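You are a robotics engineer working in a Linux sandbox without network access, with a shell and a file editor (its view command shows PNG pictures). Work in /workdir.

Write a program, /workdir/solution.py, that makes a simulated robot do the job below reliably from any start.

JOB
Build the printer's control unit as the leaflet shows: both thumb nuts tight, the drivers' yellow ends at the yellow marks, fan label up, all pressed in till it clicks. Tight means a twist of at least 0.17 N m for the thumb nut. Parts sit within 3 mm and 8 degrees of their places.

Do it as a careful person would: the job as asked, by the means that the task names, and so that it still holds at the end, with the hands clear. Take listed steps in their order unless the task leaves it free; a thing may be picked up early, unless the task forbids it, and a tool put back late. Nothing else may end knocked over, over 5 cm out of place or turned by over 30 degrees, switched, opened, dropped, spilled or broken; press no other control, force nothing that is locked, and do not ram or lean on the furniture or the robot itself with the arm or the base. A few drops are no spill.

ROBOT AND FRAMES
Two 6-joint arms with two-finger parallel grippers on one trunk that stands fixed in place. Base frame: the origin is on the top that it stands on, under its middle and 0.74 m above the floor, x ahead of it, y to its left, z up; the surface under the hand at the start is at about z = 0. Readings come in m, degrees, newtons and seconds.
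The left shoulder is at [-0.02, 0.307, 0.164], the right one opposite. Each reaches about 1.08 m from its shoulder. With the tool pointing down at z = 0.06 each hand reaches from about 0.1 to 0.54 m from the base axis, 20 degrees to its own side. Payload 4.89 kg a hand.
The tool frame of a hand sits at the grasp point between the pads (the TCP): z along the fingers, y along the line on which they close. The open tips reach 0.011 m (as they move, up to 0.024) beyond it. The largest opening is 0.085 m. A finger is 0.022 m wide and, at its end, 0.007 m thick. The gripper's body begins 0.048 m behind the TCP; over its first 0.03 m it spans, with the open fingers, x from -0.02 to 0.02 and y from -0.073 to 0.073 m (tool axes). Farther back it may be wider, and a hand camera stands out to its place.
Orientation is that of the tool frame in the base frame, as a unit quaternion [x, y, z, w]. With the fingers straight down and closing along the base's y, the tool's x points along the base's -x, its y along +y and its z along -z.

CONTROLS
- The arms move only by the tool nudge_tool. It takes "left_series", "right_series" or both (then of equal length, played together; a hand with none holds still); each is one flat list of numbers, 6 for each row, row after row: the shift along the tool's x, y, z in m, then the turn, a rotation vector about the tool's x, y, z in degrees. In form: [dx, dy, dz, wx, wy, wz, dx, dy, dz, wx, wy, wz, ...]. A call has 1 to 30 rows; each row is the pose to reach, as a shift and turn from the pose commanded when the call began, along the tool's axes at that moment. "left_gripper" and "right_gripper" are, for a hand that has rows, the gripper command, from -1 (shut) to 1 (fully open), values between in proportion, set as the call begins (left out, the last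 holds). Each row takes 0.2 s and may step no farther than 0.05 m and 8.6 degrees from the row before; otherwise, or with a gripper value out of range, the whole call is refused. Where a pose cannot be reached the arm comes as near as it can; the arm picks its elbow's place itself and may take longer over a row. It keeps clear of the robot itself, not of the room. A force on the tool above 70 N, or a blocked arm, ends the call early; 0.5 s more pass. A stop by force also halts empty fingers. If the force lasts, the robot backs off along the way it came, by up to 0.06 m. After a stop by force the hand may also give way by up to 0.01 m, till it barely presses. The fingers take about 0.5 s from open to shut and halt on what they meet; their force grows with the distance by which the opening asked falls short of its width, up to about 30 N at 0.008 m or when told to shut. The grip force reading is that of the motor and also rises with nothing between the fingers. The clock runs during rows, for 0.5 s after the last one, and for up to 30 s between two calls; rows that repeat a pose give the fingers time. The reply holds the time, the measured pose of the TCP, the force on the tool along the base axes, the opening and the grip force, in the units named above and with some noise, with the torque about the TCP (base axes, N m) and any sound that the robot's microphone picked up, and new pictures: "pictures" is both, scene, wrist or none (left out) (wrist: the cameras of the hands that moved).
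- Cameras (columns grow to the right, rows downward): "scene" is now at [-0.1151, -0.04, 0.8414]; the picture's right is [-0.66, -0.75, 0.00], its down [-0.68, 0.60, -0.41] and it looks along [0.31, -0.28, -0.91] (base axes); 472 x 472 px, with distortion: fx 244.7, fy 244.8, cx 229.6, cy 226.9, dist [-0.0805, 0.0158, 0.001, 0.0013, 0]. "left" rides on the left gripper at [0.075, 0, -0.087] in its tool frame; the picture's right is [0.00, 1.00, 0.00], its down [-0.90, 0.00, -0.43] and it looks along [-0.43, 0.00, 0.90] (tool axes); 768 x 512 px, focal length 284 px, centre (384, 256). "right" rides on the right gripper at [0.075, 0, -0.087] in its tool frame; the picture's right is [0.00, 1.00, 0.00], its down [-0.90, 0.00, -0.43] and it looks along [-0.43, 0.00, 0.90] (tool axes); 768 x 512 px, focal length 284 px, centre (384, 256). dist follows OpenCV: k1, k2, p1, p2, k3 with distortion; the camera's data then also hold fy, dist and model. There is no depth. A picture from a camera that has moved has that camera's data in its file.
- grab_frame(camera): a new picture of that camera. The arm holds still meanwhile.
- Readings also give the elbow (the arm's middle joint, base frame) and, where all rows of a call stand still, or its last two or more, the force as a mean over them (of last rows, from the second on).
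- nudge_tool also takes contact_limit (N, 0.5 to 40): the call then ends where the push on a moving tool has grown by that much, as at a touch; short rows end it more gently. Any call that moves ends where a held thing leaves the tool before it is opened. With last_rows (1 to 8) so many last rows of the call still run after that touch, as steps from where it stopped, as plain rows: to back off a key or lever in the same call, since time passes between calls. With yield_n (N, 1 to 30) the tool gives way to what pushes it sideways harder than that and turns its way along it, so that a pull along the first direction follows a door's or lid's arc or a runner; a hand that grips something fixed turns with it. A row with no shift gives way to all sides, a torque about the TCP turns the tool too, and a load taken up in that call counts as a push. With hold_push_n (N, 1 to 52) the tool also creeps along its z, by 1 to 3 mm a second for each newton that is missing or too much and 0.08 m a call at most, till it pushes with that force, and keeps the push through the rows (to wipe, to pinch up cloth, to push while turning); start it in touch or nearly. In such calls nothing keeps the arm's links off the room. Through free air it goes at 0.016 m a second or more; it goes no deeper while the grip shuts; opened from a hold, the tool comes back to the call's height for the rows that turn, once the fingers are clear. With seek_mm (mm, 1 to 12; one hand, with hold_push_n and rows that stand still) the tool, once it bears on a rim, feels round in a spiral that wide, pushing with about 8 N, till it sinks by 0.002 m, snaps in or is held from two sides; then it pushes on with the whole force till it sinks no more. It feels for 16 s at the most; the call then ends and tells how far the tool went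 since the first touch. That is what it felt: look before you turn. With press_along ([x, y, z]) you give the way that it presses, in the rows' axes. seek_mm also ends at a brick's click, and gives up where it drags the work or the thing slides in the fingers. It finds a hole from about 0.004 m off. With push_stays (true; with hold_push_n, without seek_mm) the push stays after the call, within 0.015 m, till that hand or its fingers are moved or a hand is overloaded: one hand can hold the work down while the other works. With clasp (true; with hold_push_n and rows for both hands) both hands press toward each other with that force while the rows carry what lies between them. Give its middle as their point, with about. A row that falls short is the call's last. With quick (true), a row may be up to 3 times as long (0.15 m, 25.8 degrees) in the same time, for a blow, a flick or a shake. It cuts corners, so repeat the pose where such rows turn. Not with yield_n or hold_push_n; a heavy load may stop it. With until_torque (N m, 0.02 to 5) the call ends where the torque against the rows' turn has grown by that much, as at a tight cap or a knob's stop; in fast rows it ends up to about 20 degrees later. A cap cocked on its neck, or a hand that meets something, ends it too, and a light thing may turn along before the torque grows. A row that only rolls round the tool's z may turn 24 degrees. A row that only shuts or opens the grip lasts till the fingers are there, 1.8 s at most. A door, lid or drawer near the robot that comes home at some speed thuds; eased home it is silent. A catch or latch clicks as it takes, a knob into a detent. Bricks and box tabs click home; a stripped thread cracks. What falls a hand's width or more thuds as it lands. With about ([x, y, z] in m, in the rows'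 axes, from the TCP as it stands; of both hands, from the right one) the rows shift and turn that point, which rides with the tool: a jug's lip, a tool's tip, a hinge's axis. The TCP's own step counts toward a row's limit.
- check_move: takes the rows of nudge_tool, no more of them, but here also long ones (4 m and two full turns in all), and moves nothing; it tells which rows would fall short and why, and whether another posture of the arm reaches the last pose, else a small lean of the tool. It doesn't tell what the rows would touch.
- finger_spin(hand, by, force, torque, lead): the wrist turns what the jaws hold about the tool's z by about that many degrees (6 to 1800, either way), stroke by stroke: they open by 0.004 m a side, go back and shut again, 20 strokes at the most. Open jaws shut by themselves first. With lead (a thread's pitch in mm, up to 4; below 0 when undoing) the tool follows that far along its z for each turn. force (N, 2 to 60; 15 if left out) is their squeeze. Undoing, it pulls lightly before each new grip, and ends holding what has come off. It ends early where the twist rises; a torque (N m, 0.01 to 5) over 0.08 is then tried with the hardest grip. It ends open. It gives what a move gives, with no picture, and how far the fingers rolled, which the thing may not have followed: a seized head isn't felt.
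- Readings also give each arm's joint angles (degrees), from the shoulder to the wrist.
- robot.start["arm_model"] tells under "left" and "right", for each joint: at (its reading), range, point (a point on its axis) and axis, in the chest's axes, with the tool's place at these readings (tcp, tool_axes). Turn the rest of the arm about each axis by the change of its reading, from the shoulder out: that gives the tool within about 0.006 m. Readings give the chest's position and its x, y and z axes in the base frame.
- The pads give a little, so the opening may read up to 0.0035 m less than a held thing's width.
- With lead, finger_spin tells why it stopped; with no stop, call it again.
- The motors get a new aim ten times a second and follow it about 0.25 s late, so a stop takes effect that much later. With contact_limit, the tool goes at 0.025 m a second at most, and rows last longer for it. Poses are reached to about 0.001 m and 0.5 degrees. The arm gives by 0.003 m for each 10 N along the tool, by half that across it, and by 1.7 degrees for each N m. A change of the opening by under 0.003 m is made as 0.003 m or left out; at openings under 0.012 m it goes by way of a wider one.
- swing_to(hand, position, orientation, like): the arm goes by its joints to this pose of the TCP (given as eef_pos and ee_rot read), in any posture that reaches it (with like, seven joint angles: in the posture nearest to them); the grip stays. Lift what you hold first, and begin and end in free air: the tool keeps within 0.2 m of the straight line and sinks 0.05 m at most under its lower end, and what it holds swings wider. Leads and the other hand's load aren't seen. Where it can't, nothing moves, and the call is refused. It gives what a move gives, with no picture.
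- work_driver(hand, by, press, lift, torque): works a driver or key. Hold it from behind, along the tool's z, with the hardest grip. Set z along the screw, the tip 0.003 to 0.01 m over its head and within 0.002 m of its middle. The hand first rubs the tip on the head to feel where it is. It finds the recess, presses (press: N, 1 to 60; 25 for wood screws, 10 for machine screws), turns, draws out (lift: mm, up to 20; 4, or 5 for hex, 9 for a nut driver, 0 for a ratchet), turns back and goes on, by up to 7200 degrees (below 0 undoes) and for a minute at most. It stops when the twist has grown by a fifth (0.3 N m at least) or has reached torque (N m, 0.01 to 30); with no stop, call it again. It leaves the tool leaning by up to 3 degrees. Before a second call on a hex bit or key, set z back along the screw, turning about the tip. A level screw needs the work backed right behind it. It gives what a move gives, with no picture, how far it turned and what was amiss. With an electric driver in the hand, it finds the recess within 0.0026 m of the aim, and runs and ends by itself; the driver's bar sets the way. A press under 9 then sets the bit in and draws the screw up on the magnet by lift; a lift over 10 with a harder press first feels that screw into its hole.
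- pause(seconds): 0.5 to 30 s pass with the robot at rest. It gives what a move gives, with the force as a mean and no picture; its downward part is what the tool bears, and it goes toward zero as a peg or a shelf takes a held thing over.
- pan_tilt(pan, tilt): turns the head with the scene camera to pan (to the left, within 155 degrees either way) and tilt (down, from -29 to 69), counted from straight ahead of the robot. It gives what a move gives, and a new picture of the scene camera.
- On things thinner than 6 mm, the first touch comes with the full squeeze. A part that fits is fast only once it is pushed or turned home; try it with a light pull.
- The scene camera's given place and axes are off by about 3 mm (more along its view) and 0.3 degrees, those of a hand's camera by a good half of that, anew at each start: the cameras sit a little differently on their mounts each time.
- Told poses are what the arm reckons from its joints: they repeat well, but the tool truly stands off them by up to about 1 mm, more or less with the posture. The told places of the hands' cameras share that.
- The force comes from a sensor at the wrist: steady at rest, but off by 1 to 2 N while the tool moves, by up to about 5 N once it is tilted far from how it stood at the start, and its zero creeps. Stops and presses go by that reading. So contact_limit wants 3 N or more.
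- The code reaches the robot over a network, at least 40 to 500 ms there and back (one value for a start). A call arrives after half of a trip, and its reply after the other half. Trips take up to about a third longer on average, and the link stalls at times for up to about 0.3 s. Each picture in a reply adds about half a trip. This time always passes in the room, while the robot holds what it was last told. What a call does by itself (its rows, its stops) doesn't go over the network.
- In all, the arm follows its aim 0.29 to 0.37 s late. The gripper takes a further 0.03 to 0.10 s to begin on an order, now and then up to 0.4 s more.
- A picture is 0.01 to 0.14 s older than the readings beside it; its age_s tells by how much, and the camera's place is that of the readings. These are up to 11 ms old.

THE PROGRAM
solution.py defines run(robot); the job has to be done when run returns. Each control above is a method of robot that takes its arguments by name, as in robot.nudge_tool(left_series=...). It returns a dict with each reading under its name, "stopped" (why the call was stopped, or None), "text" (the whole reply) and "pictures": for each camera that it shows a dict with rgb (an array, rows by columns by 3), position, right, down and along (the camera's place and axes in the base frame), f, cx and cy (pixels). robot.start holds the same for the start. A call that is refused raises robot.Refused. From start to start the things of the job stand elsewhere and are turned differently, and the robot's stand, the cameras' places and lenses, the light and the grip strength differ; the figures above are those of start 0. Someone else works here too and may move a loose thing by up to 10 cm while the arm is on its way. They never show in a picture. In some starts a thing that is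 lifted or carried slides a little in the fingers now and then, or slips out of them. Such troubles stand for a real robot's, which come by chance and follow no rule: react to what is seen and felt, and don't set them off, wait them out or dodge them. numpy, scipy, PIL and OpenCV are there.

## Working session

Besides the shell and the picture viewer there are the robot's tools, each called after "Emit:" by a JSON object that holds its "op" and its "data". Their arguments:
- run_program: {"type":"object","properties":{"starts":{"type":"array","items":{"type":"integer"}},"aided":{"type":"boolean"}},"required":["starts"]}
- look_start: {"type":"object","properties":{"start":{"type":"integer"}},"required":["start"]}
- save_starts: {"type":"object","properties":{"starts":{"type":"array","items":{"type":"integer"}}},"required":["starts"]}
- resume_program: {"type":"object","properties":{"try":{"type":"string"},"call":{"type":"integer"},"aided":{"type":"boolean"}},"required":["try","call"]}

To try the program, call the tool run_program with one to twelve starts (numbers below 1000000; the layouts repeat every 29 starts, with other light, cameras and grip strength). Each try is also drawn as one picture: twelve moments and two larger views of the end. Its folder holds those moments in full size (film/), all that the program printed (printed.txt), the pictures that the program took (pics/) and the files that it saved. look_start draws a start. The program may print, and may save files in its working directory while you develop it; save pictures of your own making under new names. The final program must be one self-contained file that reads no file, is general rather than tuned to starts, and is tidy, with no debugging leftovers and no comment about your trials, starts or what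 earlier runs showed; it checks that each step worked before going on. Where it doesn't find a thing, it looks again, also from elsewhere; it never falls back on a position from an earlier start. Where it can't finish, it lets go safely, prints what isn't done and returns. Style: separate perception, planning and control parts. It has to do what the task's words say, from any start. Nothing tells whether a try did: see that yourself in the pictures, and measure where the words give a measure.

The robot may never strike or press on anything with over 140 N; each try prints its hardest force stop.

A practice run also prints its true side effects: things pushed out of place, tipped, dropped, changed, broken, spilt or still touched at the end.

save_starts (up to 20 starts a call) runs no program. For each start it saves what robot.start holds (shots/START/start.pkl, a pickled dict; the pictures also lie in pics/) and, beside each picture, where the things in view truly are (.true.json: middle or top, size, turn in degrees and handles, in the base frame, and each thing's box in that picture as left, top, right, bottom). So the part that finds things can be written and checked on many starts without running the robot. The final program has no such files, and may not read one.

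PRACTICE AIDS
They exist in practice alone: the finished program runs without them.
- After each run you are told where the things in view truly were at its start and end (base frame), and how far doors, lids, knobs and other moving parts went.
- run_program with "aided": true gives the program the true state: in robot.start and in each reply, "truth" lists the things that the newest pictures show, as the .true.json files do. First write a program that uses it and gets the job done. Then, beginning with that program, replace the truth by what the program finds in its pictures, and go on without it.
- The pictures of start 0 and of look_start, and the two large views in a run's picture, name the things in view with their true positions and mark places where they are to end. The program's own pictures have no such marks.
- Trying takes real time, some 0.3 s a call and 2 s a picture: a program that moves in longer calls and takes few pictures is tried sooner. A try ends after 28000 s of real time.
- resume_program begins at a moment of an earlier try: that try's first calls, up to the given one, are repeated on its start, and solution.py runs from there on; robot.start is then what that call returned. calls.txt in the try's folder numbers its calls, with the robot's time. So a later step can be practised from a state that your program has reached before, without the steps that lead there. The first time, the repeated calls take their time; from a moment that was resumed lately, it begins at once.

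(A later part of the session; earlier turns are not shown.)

```bash
cd /workdir; cat src/50_planning*
```

```text
# =============================================================================
# Planning: free space, grasps, transfers and routes
# =============================================================================

class Terrain:
    """How high the things on the table stand, as maps that are grown by various radii."""
    FINE, STEP, LINK_BALL = MAP_CELL / 4, 0.1 * MM, ((6, 50), (10, 45), (13, 35), (15, 20))

    def __init__(self, clutter, things):
        clutter = np.uint16(clutter / self.STEP)
        drawn, tops = np.zeros(np.multiply(clutter.shape, 4), np.uint16), []
        for thing in things:
            for piece in thing.kind.shape.pieces:
                corners = apply(thing.frame, [(x, y, z) for z in (piece.z0, piece.z1) for x, y in piece.outline])
                tops.append((corners[:, 2].max() / self.STEP, (corners[:, :2] - MAP_LOW) / self.FINE - 0.5))
        for top, cells in sorted(tops, key=lambda entry: entry[0]):
            cv2.fillConvexPoly(drawn, cv2.convexHull(np.int32(cells[:, ::-1] * 16)), float(top), shift=4)
        fine = np.maximum(drawn, cv2.resize(clutter, drawn.shape[::-1], interpolation=cv2.INTER_NEAREST))
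        self.coarse = cv2.dilate(fine, np.ones((4, 4)), anchor=(0, 0))[::4, ::4].copy()
        self.maps = {'fingers': (cv2.dilate(fine, disc(1)), self.FINE), 'body': (cv2.dilate(fine, disc(4)), self.FINE),
                     'parts': (cv2.dilate(self.coarse, disc(4)), MAP_CELL),
                     'travel': (np.maximum(cv2.dilate(self.coarse, disc(5)), 40 * MM / self.STEP), MAP_CELL),
                     'links': (np.max([cv2.dilate(self.coarse, disc(cells)) + lift * MM / self.STEP
                                       for cells, lift in self.LINK_BALL], 0), MAP_CELL)}

    def room(self, points, layer):
        """How far the lowest of these points is above a map."""
        heights, cell = self.maps[layer]
        rows, columns = ((points[:, :2] - MAP_LOW) / cell).astype(int).T
        return float(np.min(points[:, 2] - self.STEP * heights.take(rows * heights.shape[1] + columns, mode='clip')))

    def room_at_work(self, tool, gap):
        fingers, body = (apply(tool, points) for points in gripper_points(round(gap / MM)))
        return min(self.room(fingers, 'fingers') - 0.3 * MM, self.room(body, 'body') - 2.5 * MM)

    def has_room_for(self, points):
        """Whether a part with these points would lie on bare table."""
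        return inside_work_area(points).all() and self.room(points * (1, 1, 0), 'parts') > -1 * MM

    def room_in_travel(self, tool, points):
        return self.room(apply(tool, points), 'travel') - 15 * MM

    def lifted(self, tool, points):
        """The pose, raised if these points of the tool are too low for travel."""
        return shifted(tool, UP * max(-self.room_in_travel(tool, points), 0))

    def room_for_links(self, spheres):
        return self.room(np.vstack(spheres[1:3])[:, :3], 'links')

    def free_spots(self, radius, wishes, arm_bases):
        """For each wished point in turn a place near it with bare table all round; they are spread
        out, and not close to the arms' bases."""
        room = ndimage.distance_transform_edt(self.coarse < 1 * MM / self.STEP) * MAP_CELL
        usable = (room > radius) & inside_work_area(MAP_POINTS, 0.05) & (MAP_POINTS[..., 0] > 0.08)
        for base in arm_bases:
            usable &= np.linalg.norm(MAP_POINTS - base[:2], axis=2) > 0.23
        points, bonus, spots = MAP_POINTS[usable], 4 * np.minimum(room[usable], radius + 0.05), []
        for wish in wishes:
            if len(points):
                spots.append(points[np.argmin(np.linalg.norm(points - wish, axis=1) - bonus)])
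                apart = np.linalg.norm(points - spots[-1], axis=1) > 0.085
                points, bonus = points[apart], bonus[apart]
        return spots


SIDE_WALL, WIDE, NARROW, LAST_RESORT = 0.615, 14 * MM, -2 * MM, -9 * MM
CAMERA_POST = np.array([(-0.09, 0, z, 0.063) for z in np.arange(0, 0.9, 0.06)] + [(-0.04, 0, 0.04, 0.04)])


def sphere_room(a, b):
    return np.min(np.linalg.norm(a[:, None, :3] - b[:, :3], axis=2) - a[:, 3:] - b[:, 3])


def robot_room(spheres, other_arm):
    """How far an arm keeps from itself, the camera post, the other arm and the side wall."""
    trunk, outer, arm = spheres[0], np.vstack(spheres[2:]), np.vstack(spheres)
    return min(sphere_room(trunk, outer) + 4 * MM, sphere_room(outer, CAMERA_POST) - 28 * MM,
               sphere_room(arm, np.vstack([CAMERA_POST, other_arm])), SIDE_WALL - np.max(arm[:, 1] + arm[:, 3]))


Grasp = namedtuple('Grasp', 'frame width area rough', defaults=[False])
SIDE_ROOM, RELEASE_ROOM = 4 * MM, 2.5 * MM


def pad_position(kind, handle, approach, floors):
    """Fingertip positions, the best first, at which a pad covers much of a handle, keeps above
    the floors (up, level) and misses the rest of the part; with the area covered."""
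    axis, plane = handle.axis, [1 - handle.axis, 2]
    basis = np.array([approach[plane], (-approach[2], approach[plane[0]])])

    def grid(low, high, steps):
        return np.stack(np.meshgrid(*np.linspace(low, high, steps).T), -1).reshape(-1, 2)

    def covered(points, margin):
        along, across = np.moveaxis(np.float32(points @ basis.T) - np.float32(tips @ basis.T)[:, None], -1, 0)
        along, across = along - margin, np.abs(across) - PAD_WIDTH / 2 - margin
        return (along < 0) & (across < 0) & (along + across < -0.6 * PAD_CORNER)

    low, high = handle.low[plane], handle.high[plane]
    tips = grid(low - 10 * MM, high + 10 * MM, 56)
    for up, level in floors:
        tips = tips[tips @ up[plane] + np.min(pad_outline(0) @ basis @ up[plane]) > level]
    for piece in kind.shape.pieces:
        a, b = np.append(piece.outline.min(0), piece.z0), np.append(piece.outline.max(0), piece.z1)
        if any(a[axis] < end and b[axis] > start for start, end in (
                (handle.low[axis] - 15 * MM, handle.low[axis] - 0.3 * MM),
                (handle.high[axis] + 0.3 * MM, handle.high[axis] + 15 * MM))):
            tips = tips[~covered(grid(a[plane], b[plane], 9), 1 * MM).any(1)]
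    if not len(tips):
        return []
    area = covered(grid(low + (high - low) / 24, high - (high - low) / 24, 12), 0).mean(1) * np.prod(high - low)
    depth, offset = basis @ (tips - (low + high) / 2).T
    ample = min(np.prod(high - low), 3.5e-4)
    order = np.argsort(-1.2 * np.minimum(area / ample, 1) + 8 * depth + 12 * np.abs(offset))
    return [(tips[i], area[i]) for i in order[:150:3] if area[i] > min(30 * MM ** 2, 0.2 * ample)]


def pierces(shape, points):
    """Whether any of the points lies in or next to one of a shape's pieces."""
    low = np.array([(*piece.outline.min(0), piece.z0) for piece in shape.pieces]) - 2 * MM
    high = np.array([(*piece.outline.max(0), piece.z1) for piece in shape.pieces]) + 2 * MM
    near = points[np.all((points > low.min(0)) & (points < high.max(0)), 1)][:, None]
    return bool(np.any(np.all((near > low) & (near < high), 2)))


@functools.cache
def grasps_between(kind, source, target):
    """Grasps that suit a part on two floors, each given as (up in the part's frame, level)."""
    floors = [(np.array(up), level) for up, level in (source, target)]
    found = []
    for handle in kind.handles:
        closing = np.eye(3)[handle.axis]
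        first, second = (up for up, _ in floors)
        swing = np.arctan2(np.cross(first, second) @ closing, first @ second)
        if max(abs(first @ closing), abs(second @ closing)) > 0.05 or abs(swing) > 130 * DEG:
            continue
        tilts = (np.array([0, 20, -20, 35, -35, 45, -45]) * DEG if abs(swing) < 10 * DEG
                 else swing - np.sign(swing) * np.array([28, 35, 42, 49, 56]) * DEG)
        width = handle.high[handle.axis] - handle.low[handle.axis]
        body = gripper_points(round((width + 2 * SIDE_ROOM) / MM))[1]
        for tilt in tilts:
            approach = -turn(handle.axis, tilt) @ first
            positions = pad_position(kind, handle, approach, floors)
            for flip in (1, -1):
                for position, area in positions:
                    tip = (handle.low + handle.high) / 2
                    tip[[1 - handle.axis, 2]] = position
                    frame = pose(tip - approach * fingertip_reach(width), axes_from(approach, flip * closing))
                    points = apply(frame, body)
                    if all(np.min(points @ up) > level + 2 * MM for up, level in floors) and not pierces(kind.shape, points):
                        found.append(Grasp(frame, width, area))
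                        break
    if kind is NUT and found and floors[0][0][2] > 0.99:
        found = [grasp._replace(frame=twin @ grasp.frame) for grasp in found for twin in kind.twins[:6]]
    return found


def rough_grasps(thing, terrain):
    """Pinches from all sides, as deep as the terrain allows, for a part whose handles are out of reach."""
    middle = apply(thing.frame, thing.kind.shape.mass_centre)
    points = apply(thing.frame, edge_points(thing.kind.shape, 2 * MM))
    found = []
    for heading, tilt in itertools.product(np.arange(24) * 15 * DEG, np.array([0, 18, -18, 35, -35, 50, -50]) * DEG):
        tool = hand_pose(middle, heading, tilt)
        across = apply(inverse(tool), points)[:, 1]
        width, reach = np.ptp(across), fingertip_reach(min(np.ptp(across), FULL_GAP))
        if width > FULL_GAP - 2 * SIDE_ROOM:
            continue
        tool = tool @ pose((0, across.min() + width / 2, 5 * MM - reach))
        jaws = [(x, y, reach) for x in (-9 * MM, 0, 9 * MM) for y in np.linspace(-width / 2, width / 2, 12)]
        room = min(terrain.room_at_work(tool, width + 2 * SIDE_ROOM), terrain.room(apply(tool, jaws), 'fingers'))
        tool = shifted(tool, UP * max(1 * MM - room, 0))
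        local = apply(inverse(tool), points)
        pinched = local[(np.abs(local[:, 0]) < PAD_WIDTH / 2) & (local[:, 2] < reach)]
        area = cv2.contourArea(cv2.convexHull(np.float32(pinched[:, ::2] / MM))) * MM ** 2 if len(pinched) > 2 else 0
        if area > 25 * MM ** 2:
            askew = 1 - np.abs(tool[:3, 1] @ thing.frame[:3, :2]).max()
            found.append((3 * askew + 60 * MM ** 2 / area + 0.3 * abs(tilt),
                          Grasp(inverse(thing.frame) @ tool, width, area, True)))
    return [grasp for _, grasp in sorted(found, key=lambda entry: entry[0])]


def table_floor(kind, frame):
    """The floor that the table makes under a part, raised by a little room for the fingers."""
    up = kind.rest_of(frame)[2, :3]
    heights = kind.shape.vertices @ up
    return tuple(np.round(up, 4)), round(heights.min() + min(0.14 * np.ptp(heights), 1.5 * MM), 5)


def lean_of(tool):
    return np.arccos(np.clip(-tool[2, 2], -1, 1))


def backed_off(tool, kind):
    """The pose from which open fingers slide onto a part."""
    return tool @ pose((0, 0, -np.clip(kind.shape.radius, 30 * MM, 75 * MM)))


def lookout(tool, terrain):
    """A pose behind a grasp from which the hand camera looks down on the part."""
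    if tool[2, 0] < 0:
        tool = pose(tool[:3, 3], axes_from(-UP, tool[:3, 1]))
    return terrain.lifted(tool @ pose((0, 0, -40 * MM)), hand_points(FULL_GAP))


def allowed_shortfall(kind):
    """How far above its seat a part may be let go, to be pressed home from the top."""
    return 0 if kind in (BOARD, NUT) else kind.fit.travel - 3.5 * MM


class Transfer(namedtuple('Transfer', 'arm grasp target final cost')):
    @property
    def key(self):
        return self.arm.name, self.grasp.frame.round(2).tobytes(), self.final


class TransferPlanner:
    """Finds the next pick and place that brings a part nearer to one of some seats. A part that can't
    go there at once is set down in between: turned, stood up, or where the other arm reaches it."""
    HEADINGS = np.arange(12) * 30 * DEG

    def __init__(self, arms, scene, thing, seats, margin):
        self.arms, self.thing, self.kind, self.seats, self.margin = arms, thing, thing.kind, seats, margin
        self.terrain, self.whole_terrain = scene.terrain(without=thing), scene.terrain()
        self.outline, self.known = edge_points(self.kind.shape, 12 * MM), {}
        self.rests = {table_floor(self.kind, rest @ twin): rest @ twin
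                      for rest in self.kind.firm_rests for twin in self.kind.twins[::-1]}
        radius = min(self.kind.shape.radius, 55 * MM) + 15 * MM
        on_the_way, between_arms = (2 * thing.centre[:2] + seats[0][:2, 3]) / 3, (0.33, 0)
        self.spots = self.terrain.free_spots(radius, [on_the_way, on_the_way, between_arms] * 5, scene.arm_bases)

    def room(self, arm, tool, gap):
        """The room under an arm that works at this pose; -inf where it can't get there from above."""
        key = arm.name, tool.round(5).tobytes(), gap
            self.known[key] = -np.inf
            low, high = (arm.chain.solve(shifted(tool, UP * lift), 6 * DEG) for lift in (0, 70 * MM))
            barred = any(self.margin >= margin and distance(tool, other) < 12 * MM and angle_between(tool, other) < 9 * DEG
                         for margin, other in arm.barred)
            if not barred and low is not None and high is not None and np.abs(high - low).max() < 45 * DEG:
                room, spheres = self.terrain.room_at_work(tool, gap), arm.chain.spheres(low)
                if (room > -self.kind.fit.travel and self.terrain.room_for_links(spheres) > 0
                        and all(robot_room(s, arm.other.parked) > self.margin for s in (spheres, arm.chain.spheres(high)))):
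                    self.known[key] = room

    def can_pick(self, source, arm, grasp):
        return self.room(arm, source @ grasp.frame, grasp.width + 2 * SIDE_ROOM) >= 0

    def strain(self, grasp, *places):
        """A cost for small contact areas and for leaning."""
        return 25 * MM ** 2 / grasp.area + 0.4 * max(lean_of(place @ grasp.frame) for place in places)

    def seatings(self, floor):
        """Transfers that suit a seat, best with the camera looking down on it, for a part that lies on
        this floor. Only fuses can't stand first."""
        if floor not in self.known:
            fit, found = self.kind.fit, self.known.setdefault(floor, [])
            levels = (fit.floor, fit.top - 6.8 * MM) if floor[0][2] > 0.99 else (fit.floor, 2 * MM) * (self.kind in FUSES)
            grasps = [grasp for level in levels for grasp in grasps_between(self.kind, floor, ((0, 0, 1), level))]
            for grasp, arm, seat, twin in itertools.product(grasps, self.arms, self.seats, self.kind.twins):
                tool = seat @ twin @ grasp.frame
                if tool[2, 0] > -0.4 and (self.kind is not NUT or lean_of(tool) < 2 * DEG):
                    short = max(0, *(-self.room(arm, tool, grasp.width + 2 * room) for room in (0, RELEASE_ROOM)))
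                    cost = lean_of(tool) + 4 * max(-tool[2, 0], 0) + 0.3 * (short > 0) + 50 * short
                    if short <= allowed_shortfall(self.kind):
                        found.append(Transfer(arm, grasp, seat @ twin, True, cost))
        return self.known[floor]

    def into_seat(self, source):
        found = [option._replace(cost=option.cost + self.strain(option.grasp, source, option.target))
                 for option in self.seatings(table_floor(self.kind, source)) if self.can_pick(source, *option[:2])]
        return sorted(found, key=lambda transfer: transfer.cost)

    def fits(self, arm, grasp, target):
        return self.can_pick(target, arm, grasp) and self.terrain.has_room_for(apply(target, self.outline))

    def via_table(self, source, spots, stops):
        """Transfers to the table from which the seat takes at most `stops` more set-downs."""
        options = [(self.strain(grasp, source, rest), arm, grasp, rest)
                   for floor, rest in self.rests.items() if stops or self.seatings(floor)
                   for grasp in grasps_between(self.kind, table_floor(self.kind, source), floor)
                   for arm in self.arms if self.can_pick(source, arm, grasp)]
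        for spot in spots:
            found = []
            for (strain, arm, grasp, rest), heading in itertools.product(options, self.HEADINGS):
                target = flat_pose(*spot, 0, heading) @ rest
                if self.fits(arm, grasp, target):
                    cost = strain + self.cost_to_go(target, stops) + 0.1 * angle_between(source, target)
                    found.append(Transfer(arm, grasp, target, False, cost))
            yield from sorted((t for t in found if np.isfinite(t.cost)), key=lambda transfer: transfer.cost)[:8]

    def cost_to_go(self, source, stops):
        key = source.round(4).tobytes(), stops
            nearby = sorted(self.spots, key=lambda spot: np.linalg.norm(spot - source[:2, 3]))[:1]
            onward = self.via_table(source, nearby, stops - 1) if stops else iter(self.into_seat(source))
            self.known[key] = getattr(next(onward, None), 'cost', np.inf)

    def open_places(self, arm, grasp, pitch=0):
        """Places where a hand can put the part down as it lies now, or pitched by some degrees."""
        rotation = (self.thing.frame @ grasp.frame)[:3, :3] @ turn(1, pitch * DEG) @ grasp.frame[:3, :3].T
        lying = shifted(grounded(self.kind.shape, rotation), UP * MM)
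        places = (flat_pose(*spot, 0, heading) @ lying
                  for spot in self.spots for heading in sorted(wrap(self.HEADINGS), key=abs))
        return (place for place in places if self.fits(arm, grasp, place))

    def into_the_open(self, source):
        """Transfers that only get a part out of a tight place, or tip it out of an awkward pose."""
        for pitch, grasp, arm in itertools.product((0, 60, -60), rough_grasps(self.thing, self.terrain), self.arms):
            if self.can_pick(source, arm, grasp):
                useful = (place for place in self.open_places(arm, grasp, pitch)
                          if any(np.isfinite(self.cost_to_go(self.kind.settled(place), stops)) for stops in (0, 1)))
                for place in itertools.islice(useful, 0, 7, 3):
                    yield Transfer(arm, grasp, place, False, 0)

    def presses(self):
        """(arm, tool) with which the fingertips bear on top of the seated part."""
        fit, seat = self.kind.fit, self.seats[0]
        top = seat[:3, 3] + UP * fit.top
        for tilt, arm, heading in itertools.product((0, 12, -12, 25, -25, 35), self.arms, range(0, 360, 90)):
            tool = hand_pose(top, yaw_of(seat) + heading * DEG, tilt * DEG)
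            pad = apply(tool, [(x, 0, z) for z, x in pad_outline(fingertip_reach(fit.spread))])
            tool = shifted(tool, top - pad[pad[:, 2] < pad[:, 2].min() + 0.1 * MM].mean(0))
            if self.room(arm, tool, fit.spread) >= -1.5 * MM:
                yield arm, tool

    def is_passable(self, transfer):
        """Whether the arm has a way for each leg of a transfer."""
        arm, grasp, terrain = transfer.arm, transfer.grasp, self.whole_terrain
        pick, place = self.thing.frame @ grasp.frame, transfer.target @ grasp.frame
        view, empty = lookout(pick, terrain), hand_points(FULL_GAP)
        legs = ((arm.park_pose, backed_off(place, self.kind), empty), (arm.aim, view, empty),
                (view, backed_off(pick, self.kind), hand_points(grasp.width + 2 * SIDE_ROOM)),
                (pick, place, hand_points(grasp.width, apply(inverse(grasp.frame), self.outline))))
        return all(plan_route(arm.chain, start, goal, terrain, points, arm.other.parked, self.margin)
                   for start, goal, points in legs)

    def next_transfer(self, shunned=()):
        """The transfer that needs the fewest set-downs, other than those with these keys; or None."""
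        source = self.thing.frame
        if not any(map(self.seatings, [table_floor(self.kind, source), *self.rests])):
            return None
        transfers = itertools.chain(self.into_seat(source), self.via_table(source, self.spots, 0),
                                    self.via_table(source, self.spots[:8], 1))
        ways = (self.into_the_open(source), transfers)
        transfers = itertools.chain(*ways[::1 if self.thing.stray and not self.kind.is_large else -1])
        return next((option for option in transfers if option.key not in shunned and self.is_passable(option)), None)

    def out_of_the_way(self):
        """A transfer that clears the place where the part is now; or None."""
        spots = [spot for spot in self.spots if np.linalg.norm(spot - self.thing.centre[:2]) > 0.16]
        transfers = (transfer for stops in (0, 1) for transfer in self.via_table(self.thing.frame, spots, stops))
        return next(filter(self.is_passable, transfers), None)


def upper_envelope(values):
    """The lowest concave sequence that is nowhere under the values."""
    out = np.array(values, float)
    for i, j in itertools.combinations(range(len(out)), 2):
        out[i:j + 1] = np.maximum(out[i:j + 1], np.linspace(values[i], values[j], j - i + 1))
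    return out


def plan_route(chain, start, goal, terrain, points, other_arm, margin):
    """Tool poses from over the start to over the goal, straight or round the arm's base, and
    lifted where they have to be; or None. The points stand for the hand and what it holds."""
    def sweep(first, last, straight):
        count = int(np.max(np.abs(last - first) * (3, 3, 3, 2, 2, 1)) / (9 * DEG)) + 2
        tools = [chain.tool(q) for q in np.linspace(first, last, count)]
        line = np.linspace(tools[0][:3, 3], tools[-1][:3, 3], count)
        return [pose(position, tool[:3, :3]) for position, tool in zip(line, tools)] if straight else tools

    def lift_for(tool):
        q = chain.solve(tool)
        links = terrain.room_for_links(chain.spheres(q)) - 10 * MM if q is not None else np.inf
        return max(min(margin, 0) - min(terrain.room_in_travel(tool, points), links), 0)

    def lifted(tools):
        lifts = upper_envelope([lift_for(tool) for tool in tools])
        tools = [shifted(tool, UP * lift) for tool, lift in zip(tools, lifts)]
        joints = [chain.solve(tool) for tool in tools]
        if any(q is None for q in joints) or np.abs(np.diff(joints, axis=0)).max() > 30 * DEG:
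            return None
        return tools if all(robot_room(chain.spheres(q), other_arm) > margin for q in joints[1:]) else None

    starts = (shifted(start, step * MM * unit(chain.shoulder - start[:3, 3])) for step in (0, 15, -15))
    start = next((tool for tool in starts if chain.solve(tool) is not None), start)
    first, last = (chain.solve(shifted(tool, UP * lift_for(tool))) for tool in (start, goal))
    arrival = chain.solve(goal)
    if any(q is None for q in (first, last, arrival)):
        return None
    if terrain.room_for_links(chain.spheres(arrival)) < 2 * min(margin, 0):
        return None
    middle = (first + last) / 2
    detours = [np.array([heading, lift * DEG, elbow * DEG, (lift + elbow) * DEG, 90 * DEG, middle[5]])
               for lift, elbow in ((-5, 115), (-15, 110), (5, 95), (-5, 85)) for heading in (middle[0], 0)]
    routes = itertools.chain(
        (sweep(first, last, straight) for straight in (True, False)),
        (sweep(first, detour, straight) + sweep(detour, last, straight)[1:]
         for detour in detours for straight in (True, False)))
    return next(filter(None, map(lifted, routes)), None)


def hand_points(gap, load=None):
    points = np.vstack(gripper_points(round(gap / MM)))[::3]
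    return points if load is None else np.vstack([points, load])


def hand_pose(position, heading, tilt=0.0):
    """The fingers pointing down; at heading 0 the camera is on the robot's side."""
    return pose(position, turn(2, heading) @ np.diag([-1.0, 1, -1]) @ turn(1, tilt))


SURVEY_VIEWS = [(name, hand_pose((x, y, 0.3), heading * DEG, tilt * DEG)) for name, x, y, heading, tilt in (
    ('left', 0.5, 0.0, 0, 0), ('left', 0.2, 0.0, 0, 0), ('left', 0.3, 0.1, -90, 20), ('left', 0.5, 0.2, 45, 20),
    ('right', 0.4, -0.2, 45, 20), ('right', 0.4, -0.5, -45, 20), ('right', 0.4, -0.7, -45, 20),
    ('right', 0.5, -0.8, 45, 20), ('right', 0.3, -0.9, -90, 20))]


def views_of(point, reach, arms, terrain, avoid=None):
    """(arm, tool) from which a camera sees a point from about this far above, the handiest first.
    With `avoid`, the camera keeps away from that position."""
    options = []
    for arm, heading, tilt, slant in itertools.product(arms, np.arange(12) * 30 * DEG, (0, 25, -25), (12, 28)):
        tool = hand_pose((0, 0, 0), heading, tilt * DEG)
        ray = tool[:3, :3] @ turn(1, -slant * DEG)[:, 2]
        tool = shifted(tool, point - reach * ray - apply(tool, arm.camera.mount[:3, 3]))
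        q = arm.chain.solve(tool, 8 * DEG)
        if q is not None and (avoid is None or np.linalg.norm(point - reach * ray - avoid) > 0.4 * reach):
            lift = max(-terrain.room_in_travel(tool, hand_points(FULL_GAP)), 0)
            cost = 2 * np.arccos(-ray[2]) + 0.01 * abs(tilt) + 25 * lift + 0.3 * np.abs(q - arm.joints).max()
            options.append((cost + 0.5 * (not arm.other.is_parked()), arm, shifted(tool, UP * lift)))
    for _, arm, tool in sorted(options, key=lambda option: option[0]):
        q = arm.chain.solve(tool, 8 * DEG)
        if q is not None and terrain.room_for_links(arm.chain.spheres(q)) > 0:
            if robot_room(arm.chain.spheres(q), arm.other.parked) > 20 * MM:
                yield arm, tool
```

```bash
cd /workdir; cat src/40_scene*; cat dev/st.py; cat dev/t130.py
```

```text
class Thing:
    """Something at a known pose. A raised thing stands in the fuse stand, a stray has fallen on the unit."""

    def __init__(self, kind, frame, raised=False, stray=False):
        self.kind, self.frame, self.raised, self.stray = kind, frame, raised, stray

    @property
    def centre(self):
        return apply(self.frame, self.kind.shape.centre)

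    def seat(self, offset):
        """A level place on the thing."""
        seat = self.frame @ offset
        return flat_pose(*seat[:3, 3], yaw_of(seat))

    def relocate(self, colourings, reach, trust):
        """Find the thing near where it is thought to be; returns the best sighting, convincing or not."""
        best = sight(self.kind, colourings, self.frame)
        if self.raised:
            best = best._replace(bareness=0.7)
        else:
            other = search(self.kind, colourings, self.centre * (1, 1, 0), reach)
            best = other if other.worth > best.worth + trust else best
        if best.is_convincing:
            self.frame = self.kind.nearest_twin(best.frame, self.frame)
        return best

    def refit(self, picture, offset, least=0.38):
        """Fit the unit or the stand so that a place on it is where a picture shows it; tells whether the
        fit has the least likeness. The board's outline is left out, as its shadow looks much like it."""
        def fitted(start):
            frames = [start]
            for twists, reduction, margin in ((ON_TABLE, 2, 4 * MM), (ON_SUPPORT, 1, 1.5 * MM)):
                view = picture.within(marks, frames[-1], margin) if 'pcb' in marks.materials else picture
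                frames.append(fit_pose(marks, [view], frames[-1], twists, (reduction,), 5)[0])
            coarse, fine = ([likeness_of(marks, [view.reduced(f)], frame) for f in (1, 2)] for frame in frames[1:])
            likeness, frame = (coarse[0], frames[1]) if sum(coarse) > sum(fine) + 0.05 else (fine[0], frames[2])
            sight_line = (frame @ offset - picture.eye)[:3, 3]
            frame = shifted(frame, -sight_line * frame[2, 3] / sight_line[2])
            return likeness - 50 * max(distance(frame @ offset, start @ offset) - 3 * MM, 0), frame

        marks, level = self.kind.marks, flat_pose(*self.frame[:2, 3], 0, yaw_of(self.frame))
        if np.sum(picture.covered_by(marks, level, 0) & picture.usable) < 1000:
            return True
        fits = [fitted(level @ pose((x * MM, 0, 0))) for x in ((0, -2.5, 2.5, -5, 5) if self.kind is STAND else (0,))]
        if max(quality for quality, _ in fits) < 0.6:
            rough, likeness = fit_pose(self.kind.shape, [picture], level, ON_TABLE, (4, 2), 5)
            fits += [fitted(rough), (min(likeness, 0.4), rough)]
        quality, frame = max(fits, key=lambda fit: fit[0])
        if quality > least:
            self.frame = frame
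        return quality > least


class Scene:
    """What is known of the table: the unit as far as it is built, loose things and clutter."""

    def __init__(self, arm_bases):
        self.arm_bases, self.survey, self.clutter = arm_bases, None, unsurveyed_heights()
        self.unit, self.done, self.loose, self.guesses = None, [], [], {}

    def remap(self, pictures):
        """Start anew from pictures of the whole table; tells whether the chassis is known.
        If it can't be made out, something may have fallen on it."""
        survey, kind = Survey([Colouring(picture) for picture in pictures], self.arm_bases), unit_kind(self.done)
        views = survey.views(kind, self.unit.centre) if self.unit else None
        sightings = itertools.chain([sight(kind, views, self.unit.frame)] if views else [], survey.sightings(kind))
        found = next((sighting for sighting in sightings if sighting.worth > 1.55), self.unit)
        if found is None:
            return False
        self.survey, self.unit, self.loose, self.guesses = survey, Thing(kind, found.frame), [], {}
        self.explain(self.unit)
        for kind in (BOARD, BRIDGE, STAND):
            found = None if any(step.kind is kind for step in self.done) else next(survey.sightings(kind), None)
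            if found and found.worth > 1.9:
                self.add(Thing(kind, found.frame))
        return True

    def suspects(self, kind):
        """Things that may be of a kind and haven't been looked at closely yet."""
        if kind not in self.guesses:
            self.guesses[kind] = self.survey.sightings(kind)
        for guess in self.guesses[kind]:
            yield Thing(kind, guess.frame)
        for stand, holder in itertools.product(self.known(STAND), HOLDERS * (kind in FUSES)):
            yield Thing(kind, stand.seat(holder), raised=True)

    def known(self, kind):
        return [thing for thing in self.loose if thing.kind is kind]

    def add(self, thing):
        self.loose.append(thing)
        self.explain(thing)

    def explain(self, thing):
        self.survey.explain([thing])
        self.clutter = self.survey.heights()

    def learn(self, picture):
        colouring = Colouring(picture)
        self.survey.carve(colouring)
        self.clutter = self.survey.heights()
        return colouring

    def tick_off(self, step):
        self.done.append(step)
        self.unit.kind = unit_kind(self.done)

    def take_back(self):
        self.done.pop()
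        self.unit.kind = unit_kind(self.done)

    def terrain(self, without=None):
        things = self.loose + [self.unit] * (self.unit is not None)
        return Terrain(self.clutter, [thing for thing in things if thing is not without])


def fit_in_hand(kind, colouring, tool, expected, up):
    """How a part sits in the tool frame, or None if that can't be seen.

    The picture tells little about its distance from the camera. That follows from the height at which
    it was picked up (`up` is in the tool frame), or else from the way in which it can have slid.
    """
    def fitted(guess, turns, handicap):
        twists = freedoms(tool[:3, :3], (1.5, 0.5, 1.5), (0, turns, 0))
        frame, likeness = fit_pose(kind.marks, [picture], tool @ guess, twists, (2, 1))
        worth, frame = likeness + 0.6 * colouring.match(kind.shape, frame)[0], inverse(tool) @ frame
        return worth - handicap, likeness, frame

    picture, centre = colouring.picture, apply(expected, kind.shape.centre)
    shows_tilt = kind.shape.radius > 30 * MM
    fits = [fitted(expected, 0, 0)]
    fits += [fitted(shifted(expected, -up * drop * MM), 0, 0.03 if shows_tilt else 0.15) for drop in (3, 6, 9)]
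    _, likeness, frame = max(fits, key=lambda fit: fit[0])
    if shows_tilt:
        fits += [fitted(twisted(frame, np.array([0, 0, 0, 0, tilt * DEG, 0]), centre), 5, 0.06)
                 for tilt in ((0,) if likeness > 0.6 else (0, 14, -14))]
    _, likeness, frame = max(fits, key=lambda fit: fit[0])
    if likeness < 0.4:
        return None
    ray, shift = unit(centre - (inverse(tool) @ picture.eye)[:3, 3]), apply(frame, kind.shape.centre) - centre
    if np.linalg.norm(np.cross(shift, ray)) > 2 * MM or angle_between(frame, expected) > 0.1 * DEG:
        doubt = np.eye(3) + 9 * (np.outer(up, up) + np.outer(tool[2, :3], tool[2, :3]))
    else:
        doubt = np.eye(3) - 0.75 * np.outer(up, up)
    noise = 0.04 * np.eye(3) + np.outer(ray, ray) * (40 * MM / kind.shape.radius) ** 2
    return shifted(frame, doubt @ np.linalg.solve(doubt + noise, shift) - shift)
exec(open('/workdir/dev/rp.py').read())
cv2.setNumThreads(1)
def cases():
    out=[]
    for run in RUNS('026')[1:]+RUNS('027'):
        raw=[]
        with open(f'/workdir/runs/{run}/meta.pkl','rb') as f:
            while True:
                try: raw.append(pickle.load(f))
                except EOFError: break
        P=[m for m in metas(run) if m['tag']=='pic']
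        for m in raw:
            if m['tag']!='stray': continue
            old=[p for p in P if p['n']<=m['watch']][-2:]; new=[p for p in P if m['first']<p['n']<=m['n']]
            U=m['unit']; kind=KINDS[m['kind']]; T=None; best=1e9
            for p in new:
                for t in p['truth'] or []:
                    if t['name']==TRUE_NAME[m['kind']]:
                        l=np.abs(apply(inverse(U),t['centre']))[:2]; d=max(l[0]-0.152,l[1]-0.072)-0.2*t['centre'][2]
                        if d<best and d<0.02: best,T=d,t
            out.append(dict(run=run,n=m['n'],kind=m['kind'],old=old,new=new,unit=U,steps=m['steps'],frame=m['frame'],true=T))
    return out
if not os.path.exists('/tmp/cases.pkl'): pickle.dump(cases(),open('/tmp/cases.pkl','wb'))
C=pickle.load(open('/tmp/cases.pkl','rb'))
def load(c):
    base=Thing(unit_kind([LEAFLET[i] for i in c['steps']]),c['unit'])
    return KINDS[c['kind']],[Change(pic(a),pic(b),base) for a,b in zip(c['new'],c['old'])],[pic(m) for m in c['new'][2:]]
def crop(p,point,half,size,mask=None,text=''):
    u,v=p.project(point); h=half*p.focal/np.linalg.norm(p.eye[:3,3]-point); f=size/(2*h)
    M=np.array([[f,0,size/2-f*u],[0,f,size/2-f*v]]); im=cv2.warpAffine(u8((p.rgb/255.)**0.75*np.where(p.usable,1,0.5)[...,None]),M,(size,size),flags=cv2.INTER_CUBIC)
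    if mask is not None:
        k=cv2.warpAffine(np.uint8(mask),M,(size,size),flags=cv2.INTER_NEAREST); im[cv2.morphologyEx(k,cv2.MORPH_GRADIENT,np.ones((2,2)))>0]=(0,255,255)
    cv2.putText(im,text,(2,10),0,0.35,(255,255,0),1); return im
exec(open('/workdir/dev/st.py').read())
ims=[]
for i,c in enumerate(C):
    T=c['true']; kind=KINDS[c['kind']]; e=None if T is None or c['frame'] is None else np.round((apply(c['frame'],kind.shape.centre)-T['centre'])*1e3,1)
    bad=(T is None)!=(c['frame'] is None) or (e is not None and (np.linalg.norm(e)>4.5 or abs(np.degrees(np.arccos(c['frame'][2,2]))-T['tilt'])>25))
    if bad:
        print(i,c['run'][-3:],c['n'],c['kind'],T and (T['centre'],T['tilt']),e)
        if i not in map(int,sys.argv[1:]):
            kind,ch,cl=load(c); pt=np.array(T['centre']) if T else apply(c['frame'],kind.shape.centre)
            ims+=[crop(x.picture,pt,0.06+kind.shape.radius*0.6,160,x.changed,f"{i} {c['kind']}") for x in ch]
print(len(C)); sheet(ims,8)
```

```bash
cd /workdir; cat dev/dbg.py; grep -h "inhand" runs/02[0-7]_start*/log.txt | awk '{for(i=1;i<=NF;i++) if($i=="inhand"){k=$(i+1); n[k]++; if($0~/NONE/) z[k]++}} END{for(k in n) print k,n[k],z[k]+0}'
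```

```text
# development wrappers: tiles of fits and a log of what was decided
TILES=[]
def _u8(x): return (np.clip(x,0,1)*255).astype(np.uint8)
def tile(p,shape,frame,size=200,text='',margin=1.4):
    l,t,r,b=p.window(shape,frame,2,clip=False); h=min(int(max(r-l,b-t)*margin/2)+2,384); cu,cv=np.clip(((l+r)//2,(t+b)//2),0,(768,512))
    w=(cu-h,cv-h,cu+h,cv+h); f=max(1,int(np.ceil(size/(2*h))))
    M=np.array([[f,0,-w[0]*f+(f-1)/2],[0,f,-w[1]*f+(f-1)/2]],float)
    im=cv2.warpAffine(cv2.LUT(p.rgb,_u8((np.arange(256)/255)**0.7)),M,(2*h*f,2*h*f),flags=cv2.INTER_CUBIC)
    sh,_=p.draw(shape,frame,w,f); e=(sh!=np.roll(sh,1,0))|(sh!=np.roll(sh,1,1))
    im[e]=(im[e]*0.5+np.array([255,0,255])*0.5).astype(np.uint8)
    im=cv2.resize(im,(size,size),interpolation=cv2.INTER_AREA)
    cv2.putText(im,text,(2,11),0,0.38,(255,255,0),1); return im
def keep(name,im):
    TILES.append(1); cv2.imwrite(f'T{G.n:04d}_{len(TILES):03d}_{name}.jpg',im[...,::-1],[cv2.IMWRITE_JPEG_QUALITY,93])
def rel(a,b):
    d=inverse(a)@b; return f'{np.round(d[:3,3]*1e3,1)} {np.round(Rotation.from_matrix(d[:3,:3]).as_rotvec(degrees=True),1)}'
def note(*a): log(f'[{G.n} {G.clock:.0f}s]',*a)

def meta(tag,picture,**k):
    with open('meta.pkl','ab') as f: pickle.dump(dict(tag=tag,n=G.n,eye=picture.eye,usable=cv2.imencode('.png',np.uint8(picture.usable))[1].tobytes(),cast=picture.balance.cast,truth=G.truth,**k),f)
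def wrap_method(cls,name):
    def deco(f):
        old=getattr(cls,name); setattr(cls,name,lambda self,*a,**k: f(old,self,*a,**k))
    return deco
def near_truth(c,r=0.012):
    T=[t for t in (G.truth or []) if np.linalg.norm(np.array(t['centre'][:2])-c[:2])<r]
    return [(t['name'],np.round((np.array(t['centre'])-c)*1e3,1).tolist(),t.get('tilt')) for t in T]
@wrap_method(Arm,'picture')
def _(old,self):
    p=old(self); meta('pic',p,hand=self.name,tool=self.tool,gap=self.gap); return p
@wrap_method(Thing,'relocate')
def _(old,self,colourings,reach,trust):
    before=self.frame; s=old(self,colourings,reach,trust); kind=self.kind
    t=f'{kind.name[:6]} L{s.likeness:.2f} A{s.agreement:.2f} B{s.bareness:.2f}'; c=apply(s.frame,kind.shape.centre)
    note('see' if trust else 'examine',t,'OK' if s.is_convincing else 'NO',np.round(c,4),np.round(s.frame[2,:3],2),rel(before,kind.nearest_twin(s.frame,before)),near_truth(c))
    meta('see',colourings[-1].picture,kind=kind.name,before=before,frame=s.frame,raised=self.raised,views=len(colourings))
    keep('see',tile(colourings[-1].picture,kind.shape,s.frame,200,f'{G.n} '+t)); return s
_fih=fit_in_hand
def fit_in_hand(kind,colouring,tool,guess,up):
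    picture=colouring.picture; f=_fih(kind,colouring,tool,guess,up); g=guess if f is None else f; l=Overlay(picture,kind.marks,tool@g).likeness()
    note('inhand',kind.name,'NONE' if f is None else '',round(l,2),rel(np.eye(4),pose(g[:3,3]-guess[:3,3],g[:3,:3]@guess[:3,:3].T)))
    meta('hand',picture,kind=kind.name,tool=tool,expected=guess,up=up,frame=f)
    keep('hand',tile(picture,kind.shape,tool@g,200,f'{G.n} {l:.2f}')); return f
@wrap_method(Thing,'refit')
def _(old,self,picture,offset,least=0.38):
    before=self.frame; t=time.time(); ok=old(self,picture,offset,least); l=Overlay(picture,self.kind.marks,self.frame).likeness(); B=offset
    note('refit',self.kind.name,ok,round(l,2),rel(before@B,self.frame@B),'z',round(self.frame[2,3]*1e3,1),f'{time.time()-t:.1f}s')
    meta('refit',picture,kind=self.kind.name,before=before,frame=self.frame,done=len(CELL.scene.done),steps=[ALL.index(s) for s in CELL.scene.done],offset=offset)
    keep('unit',tile(picture,self.kind.marks,self.frame,500,f'{G.n} {l:.2f}',1.0)); return ok
def dump(planner):
    sc=CELL.scene; th=planner.thing
    pickle.dump(dict(clutter=sc.clutter,unit=sc.unit.frame,done=len(sc.done),kind=th.kind.name,thing=th.frame,raised=th.raised,seats=planner.seats,loose=[(t.kind.name,t.frame) for t in sc.loose if t is not th],joints=[a.joints for a in CELL.arms]),open(f'state{G.n}.pkl','wb'))
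@wrap_method(TransferPlanner,'next_transfer')
def _(old,self,shunned=()):
    t=time.time(); tr=old(self,shunned)
    if tr is None: note('NOPLAN',self.kind.name,self.thing.centre,f'{time.time()-t:.1f}s'); dump(self)
    else: note('plan',self.kind.name,tr.arm.name,'final' if tr.final else 'table','ROUGH'*tr.grasp.rough,'lean',round(lean_of(self.thing.frame@tr.grasp.frame)/DEG),round(lean_of(tr.target@tr.grasp.frame)/DEG),'w',round(tr.grasp.width*1e3,1),'area',round(tr.grasp.area*1e6),tr.target[:2,3],f'{time.time()-t:.1f}s')
    return tr
@wrap_method(Cell,'pick')
def _(old,self,planner,transfer):
    ok=old(self,planner,transfer); note('picked' if ok else 'REPLAN',transfer.arm.gap); return ok
@wrap_method(Cell,'survey')
def _(old,self):
    global CELL
    CELL=self; t=time.time(); old(self); note('survey',self.scene.unit.frame[:3,3],round(yaw_of(self.scene.unit.frame)/DEG),[t.kind.name for t in self.scene.loose],f'{time.time()-t:.0f}s')
@wrap_method(Cell,'let_go')
def _(old,self,room):
    h=self.hold; note('let_go',h.kind.name,'foot z',round(apply(h.arm.tool@h.frame,h.kind.shape.vertices)[:,2].min()*1e3,1),'F',h.arm.force); old(self,room)
@wrap_method(Cell,'bear_on')
def _(old,self,step):
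    arm,tool=old(self,step); note('bear',step.kind.name,arm.name,None if tool is None else round((arm.tool[2,3]-tool[2,3])*1e3,1),'gap',arm.gap); return arm,tool
@wrap_method(Hold,'feed')
def _(old,self,seat,short,tap):
    self.seat=seat; n=G.n; ok=old(self,seat,short,tap); note('feed',self.kind.name,ok,'short',round(short*1e3,1),'calls',G.n-n,rel(seat,self.arm.tool@self.frame),'tool',np.round(inverse(self.arm.tool)[:3,:3]@((self.arm.tool@self.frame)[:3,3]-seat[:3,3])*(1e3,1e3,0),1)); return ok
@wrap_method(Hold,'feel_round')
def _(old,self,tap):
    rim=self.arm.tool; n=G.n; h=self.height_over(self.seat); ok=old(self,tap); a=rim[:3,1]; d=self.arm.tool[:3,3]-rim[:3,3]
    note('feel',self.kind.name,ok,'rim',round(h*1e3,1),'probes',G.n-n,'moved',np.round(np.array([d@np.cross(UP,a),d@a,d[2]])*1e3,1),'F',self.arm.force); return ok
@wrap_method(Hold,'is_walled')
def _(old,self):
    h=self.height_over(self.seat); ok=old(self); note('walled',ok,round(h*1e3,1)); return ok
@wrap_method(Arm,'press')
def _(old,self,forces,widen=False):
    z=self.tool; n=G.n; old(self,forces,widen); note('press',forces,'calls',G.n-n-1,'click',self.clicked,'moved',np.round((self.tool-z)[:3,3]*1e3,1),'gap',self.gap)
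@wrap_method(Arm,'spin')
def _(old,self,*a):
    z=self.tool; n=G.n; ok=old(self,*a); note('spin',ok,'calls',G.n-n,'moved',np.round((self.tool-z)[:3,3]*1e3,1),self.reply['stopped']); return ok
@wrap_method(Task,'carry_out')
def _(old,self):
    note('=====',self.kind.name,f'wall {time.time()-G.t0:.0f} cpu {time.process_time():.0f} mem {mem()}'); ok=old(self); note('result',ok); return ok
@wrap_method(Arm,'rehearse')
def _(old,self,goals,terrain,margin):
    ok=old(self,goals,terrain,margin)
    if not ok: note('BARRED',self.name,margin,self.barred[-1][1][:3,3],'lean',round(lean_of(self.barred[-1][1])/DEG))
    return ok
@wrap_method(Arm,'first_refused')
def _(old,self,path):
    r=old(self,path)
    if r is not None: note('refused row',r,'of',len(path))
    return r
@wrap_method(Watch,'__init__')
def _(old,self,cell):
    old(self,cell); self.n=G.n; meta('watch',self.views[-1][2])
@wrap_method(Watch,'stray')
def _(old,self,kind):
    n=G.n; t=time.time(); th=old(self,kind); sc=self.cell.scene
    meta('stray',self.views[-1][2],kind=kind.name,watch=self.n,first=n,unit=sc.unit.frame,steps=[ALL.index(s) for s in sc.done],frame=th and th.frame)
    note('stray',kind.name,th and (th.centre,np.round(th.frame[2,:3],2),near_truth(th.centre,0.02)),f'{time.time()-t:.0f}s'); return th
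_fs=fit_stray
def fit_stray(kind,changes,pictures,centre):
    f=_fs(kind,changes,pictures,centre)
    for p in pictures: keep('stray',tile(p,kind.shape,f,200,f'{G.n} {Overlay(p,kind.marks,f).likeness():.2f}',2))
    return f
_T=Trouble.__init__
def _ti(self,*a): _T(self,*a); note('TROUBLE',*a,[f.name for f in traceback.extract_stack()[-7:-1] if f.name not in('_','<lambda>')])
Trouble.__init__=_ti
def guard(robot,calls,wall):
    global G
    G=Guard(robot,calls,wall); return G
_run=run
driver 179 4
fan 53 7
terminal 109 2
relay 44 3
board 79 7
red 128 5
radio 53 5
thumb 47 3
blue 83 1
```

```bash
cd /workdir; cat src/34_colour.py | sed -n 1,180p
```

```text
# =============================================================================
# Perception: colours, and searching for parts by them
# =============================================================================

class Colour(namedtuple('Colour', 'red blue light saturation hue shading')):
    """Two opponent chromas, the log of the lightness, and three spreads."""

    def density(self, tones):
        axis = unit((self.red, self.blue)).tolist()
        red, blue, light = tones[..., 0] - self.red, tones[..., 1] - self.blue, tones[..., 2] - self.light
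        squares = (((red * axis[0] + blue * axis[1]) / self.saturation) ** 2
                   + ((blue * axis[0] - red * axis[1]) / self.hue) ** 2 + (light / self.shading) ** 2)
        return np.exp(-np.minimum(squares, 80) / 2) / ((2 * np.pi) ** 1.5 * self.saturation * self.hue * self.shading)


MAT = Colour(-0.25, 0.11, -0.95, 0.025, 0.02, 0.2)
TABLE_COLOURS = (MAT, Colour(-0.22, 0.08, -1.3, 0.03, 0.025, 0.25), Colour(-0.17, 0.04, -1.65, 0.04, 0.03, 0.35),
                 Colour(0.25, -0.155, -0.52, 0.05, 0.02, 0.1), Colour(0.35, -0.22, -0.82, 0.04, 0.02, 0.17),
                 Colour(0.39, -0.245, -1.3, 0.045, 0.02, 0.3), Colour(0.28, -0.105, -1.12, 0.055, 0.016, 0.25))
MATERIAL_COLOURS = {
    'black': Colour(0.01, -0.01, -2.2, 0.12, 0.1, 0.65), 'white': Colour(0.01, -0.01, -0.45, 0.06, 0.045, 0.35),
    'steel': Colour(0.01, -0.01, -0.95, 0.07, 0.05, 0.5), 'brass': Colour(0.39, -0.37, -1.25, 0.24, 0.05, 0.45),
    'yellow': Colour(0.53, -0.6, -0.9, 0.25, 0.05, 0.35), 'copper': Colour(0.29, -0.25, -1.25, 0.25, 0.13, 0.5),
    'orange': Colour(0.9, -0.29, -1.25, 0.3, 0.06, 0.4), 'red': Colour(1.3, -0.07, -1.35, 0.3, 0.05, 0.35),
    'green': Colour(-0.35, -0.43, -1.4, 0.15, 0.06, 0.55), 'pcb': Colour(-0.37, -0.42, -1.8, 0.24, 0.1, 0.45),
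    'blue': Colour(-0.66, 0.57, -1.25, 0.18, 0.05, 0.4), 'navy': Colour(-0.6, 0.52, -1.15, 0.25, 0.07, 0.6),
    'purple': Colour(-0.07, 0.41, -1.15, 0.15, 0.08, 0.45)}
ANY_COLOUR = 0.1


def tones_of(rgb):
    red, green, blue = np.moveaxis(rgb * np.float32((1, 1, 1.07)) / 255, -1, 0)
    light = (red + green + blue) / 3 + 0.03
    return np.stack([0.87 * (red - (green + blue) / 2) / light, 0.75 * (blue - green) / light, np.log(light)], -1)


def table_density(tones):
    return sum(colour.density(tones) for colour in TABLE_COLOURS) / len(TABLE_COLOURS)


class WhiteBalance:
    """The colour cast of a camera, taken from the picture that has shown most of the mat."""

    def __init__(self):
        self.cast, self.support = np.zeros(3, np.float32), 50

    def learn(self, picture):
        offsets = (tones_of(picture.rgb[::6, ::6])[picture.usable[::6, ::6]] - MAT[:3]) * (1, 1, 0)
        cast = np.zeros(3)
        for radius in (0.11, 0.08, 0.05, 0.04, 0.03):
            near = np.linalg.norm(offsets - cast, axis=1) < radius
            cast = offsets[near].sum(0) / max(near.sum(), 1)
        if near.sum() > self.support:
            self.cast, self.support = np.float32(cast), near.sum()


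class Colouring:
    """What the colours of a picture's pixels say they show. `colours` are indices into a palette."""

    def __init__(self, picture):
        codes = (blur(picture.rgb, 0.5) // 2) @ np.int32((1 << 14, 1 << 7, 1))
        palette, colours = np.unique(np.where(picture.usable, codes, -1), return_inverse=True)
        self.picture, self.colours, self.known = picture, np.int32(colours).reshape(codes.shape), {}
        self.is_real = palette >= 0
        self.tones = tones_of(np.float32(palette[:, None] >> (14, 7, 0) & 127) * 2 + 0.5) - picture.balance.cast
        sample = self.tones[self.colours[picture.usable][::37]]
        exposures = np.linspace(-0.5, 0.5, 11)
        fits = [np.log(table_density(sample - UP * exposure) + ANY_COLOUR).sum() - 50 * abs(exposure)
                for exposure in exposures]
        self.tones[:, 2] -= exposures[np.argmax(fits)]
        self.table = table_density(self.tones) * self.is_real
        self.anything = (0.2 * self.table + ANY_COLOUR
                         + sum(colour.density(self.tones) for colour in MATERIAL_COLOURS.values()) / 16)

    def evidence(self, material):
        """The log odds of each colour for a material against all else; for the table they are at most 0."""
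        if material not in self.known:
            if material in MATERIAL_COLOURS:
                odds = np.log((MATERIAL_COLOURS[material].density(self.tones) + ANY_COLOUR / 4) / self.anything)
                odds = np.clip(odds, np.where(self.table > 4 * ANY_COLOUR, -2.5, -1.2), 2)
            else:
                odds = np.clip(np.log((self.table + 1e-9) / self.anything), -1.8, 0)
            self.known[material] = np.float32(odds * self.is_real)
        return self.known[material]

    def bare(self):
        """The pixels that surely show bare table."""
        bare = np.uint8(self.table > 4 * ANY_COLOUR)[self.colours]
        bare = cv2.morphologyEx(cv2.medianBlur(bare, 3), cv2.MORPH_OPEN, disc(3))
        return cv2.erode(cv2.dilate(bare, disc(2)), disc(3)) > 0

    def scores(self, shape, frame, shifts):
        """The evidence for a shape with bare table round it, in square metres, at each shift."""
        picture, centre = self.picture, apply(frame, shape.centre)
        window = picture.window(shape, frame, 5)
        if min(window[2] - window[0], window[3] - window[1]) < 8:
            return np.zeros(len(shifts))
        shades, _ = picture.draw(shape, frame, window)
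        near = cv2.dilate(shades, disc(4)) > 0
        stride = int(np.sqrt(near.sum() / 450)) + 1
        rows, columns = np.nonzero(near[::stride, ::stride])
        shades = shades[rows * stride, columns * stride]
        moves = np.round(picture.project(centre + shifts) - picture.project(centre)).astype(int)
        columns = np.clip(columns[:, None] * stride + window[0] + moves[:, 0], 0, picture.size[0] - 1)
        rows = np.clip(rows[:, None] * stride + window[1] + moves[:, 1], 0, picture.size[1] - 1)
        colours, materials = self.colours.take(rows * picture.size[0] + columns), shape.materials[shades]
        total = sum(self.evidence(material).take(colours[materials == material]).sum(0)
                    for material in set(shape.materials))
        return total * (stride * apply(inverse(picture.eye), centre)[2] / picture.focal) ** 2

    def match(self, shape, frame):
        """How well a shape's colours agree with the picture, and how much of the table round it
        is bare; both up to 1."""
        picture = self.picture
        rim = int(9 * MM * picture.focal / distance(picture.eye, frame)) + 3
        left, top, right, bottom = window = picture.window(shape, frame, rim)
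        if min(right - left, bottom - top) < 8:
            return 0.0, 0.0
        cut = np.s_[top:bottom, left:right]
        shades, usable, colours = picture.draw(shape, frame, window)[0], picture.usable[cut], self.colours[cut]
        values = [self.evidence(material)[colours[(shape.materials == material)[shades] & usable]]
                  for material in set(shape.materials) & set(MATERIAL_COLOURS)]
        weight = sum(np.sqrt(len(value)) for value in values)
        agreement = sum(value.sum() / np.sqrt(max(len(value), 1)) for value in values) / (2 * weight + 10)
        around = (cv2.dilate(shades, disc(rim)) > 0) & (cv2.dilate(shades, disc(2)) == 0) & usable
        shown = min(1.3 * np.sum(usable & (shades > 0)) / (np.sum(shades > 0) + 1), 1)
        return shown * agreement, shown * np.sum(self.table[colours[around]] > ANY_COLOUR) / (around.sum() + 1)


class Sighting(namedtuple('Sighting', 'kind frame likeness agreement bareness')):
    @property
    def worth(self):
        unusual = self.frame[2, 2] < (0.9 if self.kind.is_squat else -0.5)
        return self.likeness + self.agreement + self.bareness - 0.2 * unusual

    @property
    def is_convincing(self):
        has_look_alikes = self.kind in (RADIO, RELAY)
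        return (self.likeness > (0.4 if self.kind.is_large else 0.5) and self.worth > 1.6
                and self.likeness + self.agreement > (0.98 if has_look_alikes else 0.7))


def likely_poses(kind, colourings, place, reach, count):
    """The resting poses near a place (x, y, z) for which the colours speak most."""
    steps = np.linspace(-reach, reach, 2 * int(min(reach / (1.7 * MM), 8)) + 1)
    shifts = np.array([(x, y, 0) for x in steps for y in steps])
    found = []
    for rest in kind.rests:
        period = 2 * np.pi / (len(kind.twins) if rest[2, 2] > 0.99 else 1)
        options = []
        for yaw in np.arange(0, period - 1e-6, (10 if kind.is_large else 20) * DEG):
            frame = flat_pose(*place, yaw) @ rest
            frame[:2, 3] += place[:2] - apply(frame, kind.shape.centre)[:2]
            scores = sum(colouring.scores(kind.shape, frame, shifts) for colouring in colourings)
            options.append((scores.max(), shifted(frame, shifts[np.argmax(scores)])))
        found += [option for i, option in enumerate(options)
                  if option[0] >= max(options[i - 1][0], options[(i + 1) % len(options)][0])]
    found.sort(key=lambda option: (not (kind.is_squat and option[1][2, 2] > 0.99), -option[0]))
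    return [frame for _, frame in found[:count]]


def sight(kind, colourings, guess):
    """Fit a part from a guess, and judge the result by its edges and its colours."""
    pictures = [colouring.picture for colouring in colourings]
    size = max(kind.shape.radius * p.focal / distance(p.eye, guess) for p in pictures)
    twists = ON_SUPPORT if kind.is_large else ON_TABLE
    frame, likeness = fit_pose(kind.marks, pictures, guess, twists, [f for f in (4, 2) if size > 11 * f] + [1])
    return Sighting(kind, frame, likeness, *np.mean([c.match(kind.shape, frame) for c in colourings], 0))


def search(kind, colourings, place, reach, count=4):
    """The best sighting of a part near a place."""
    sightings = [sight(kind, colourings, frame) for frame in likely_poses(kind, colourings, place, reach, count)]
    return max(sightings, key=lambda sighting: sighting.worth)
```

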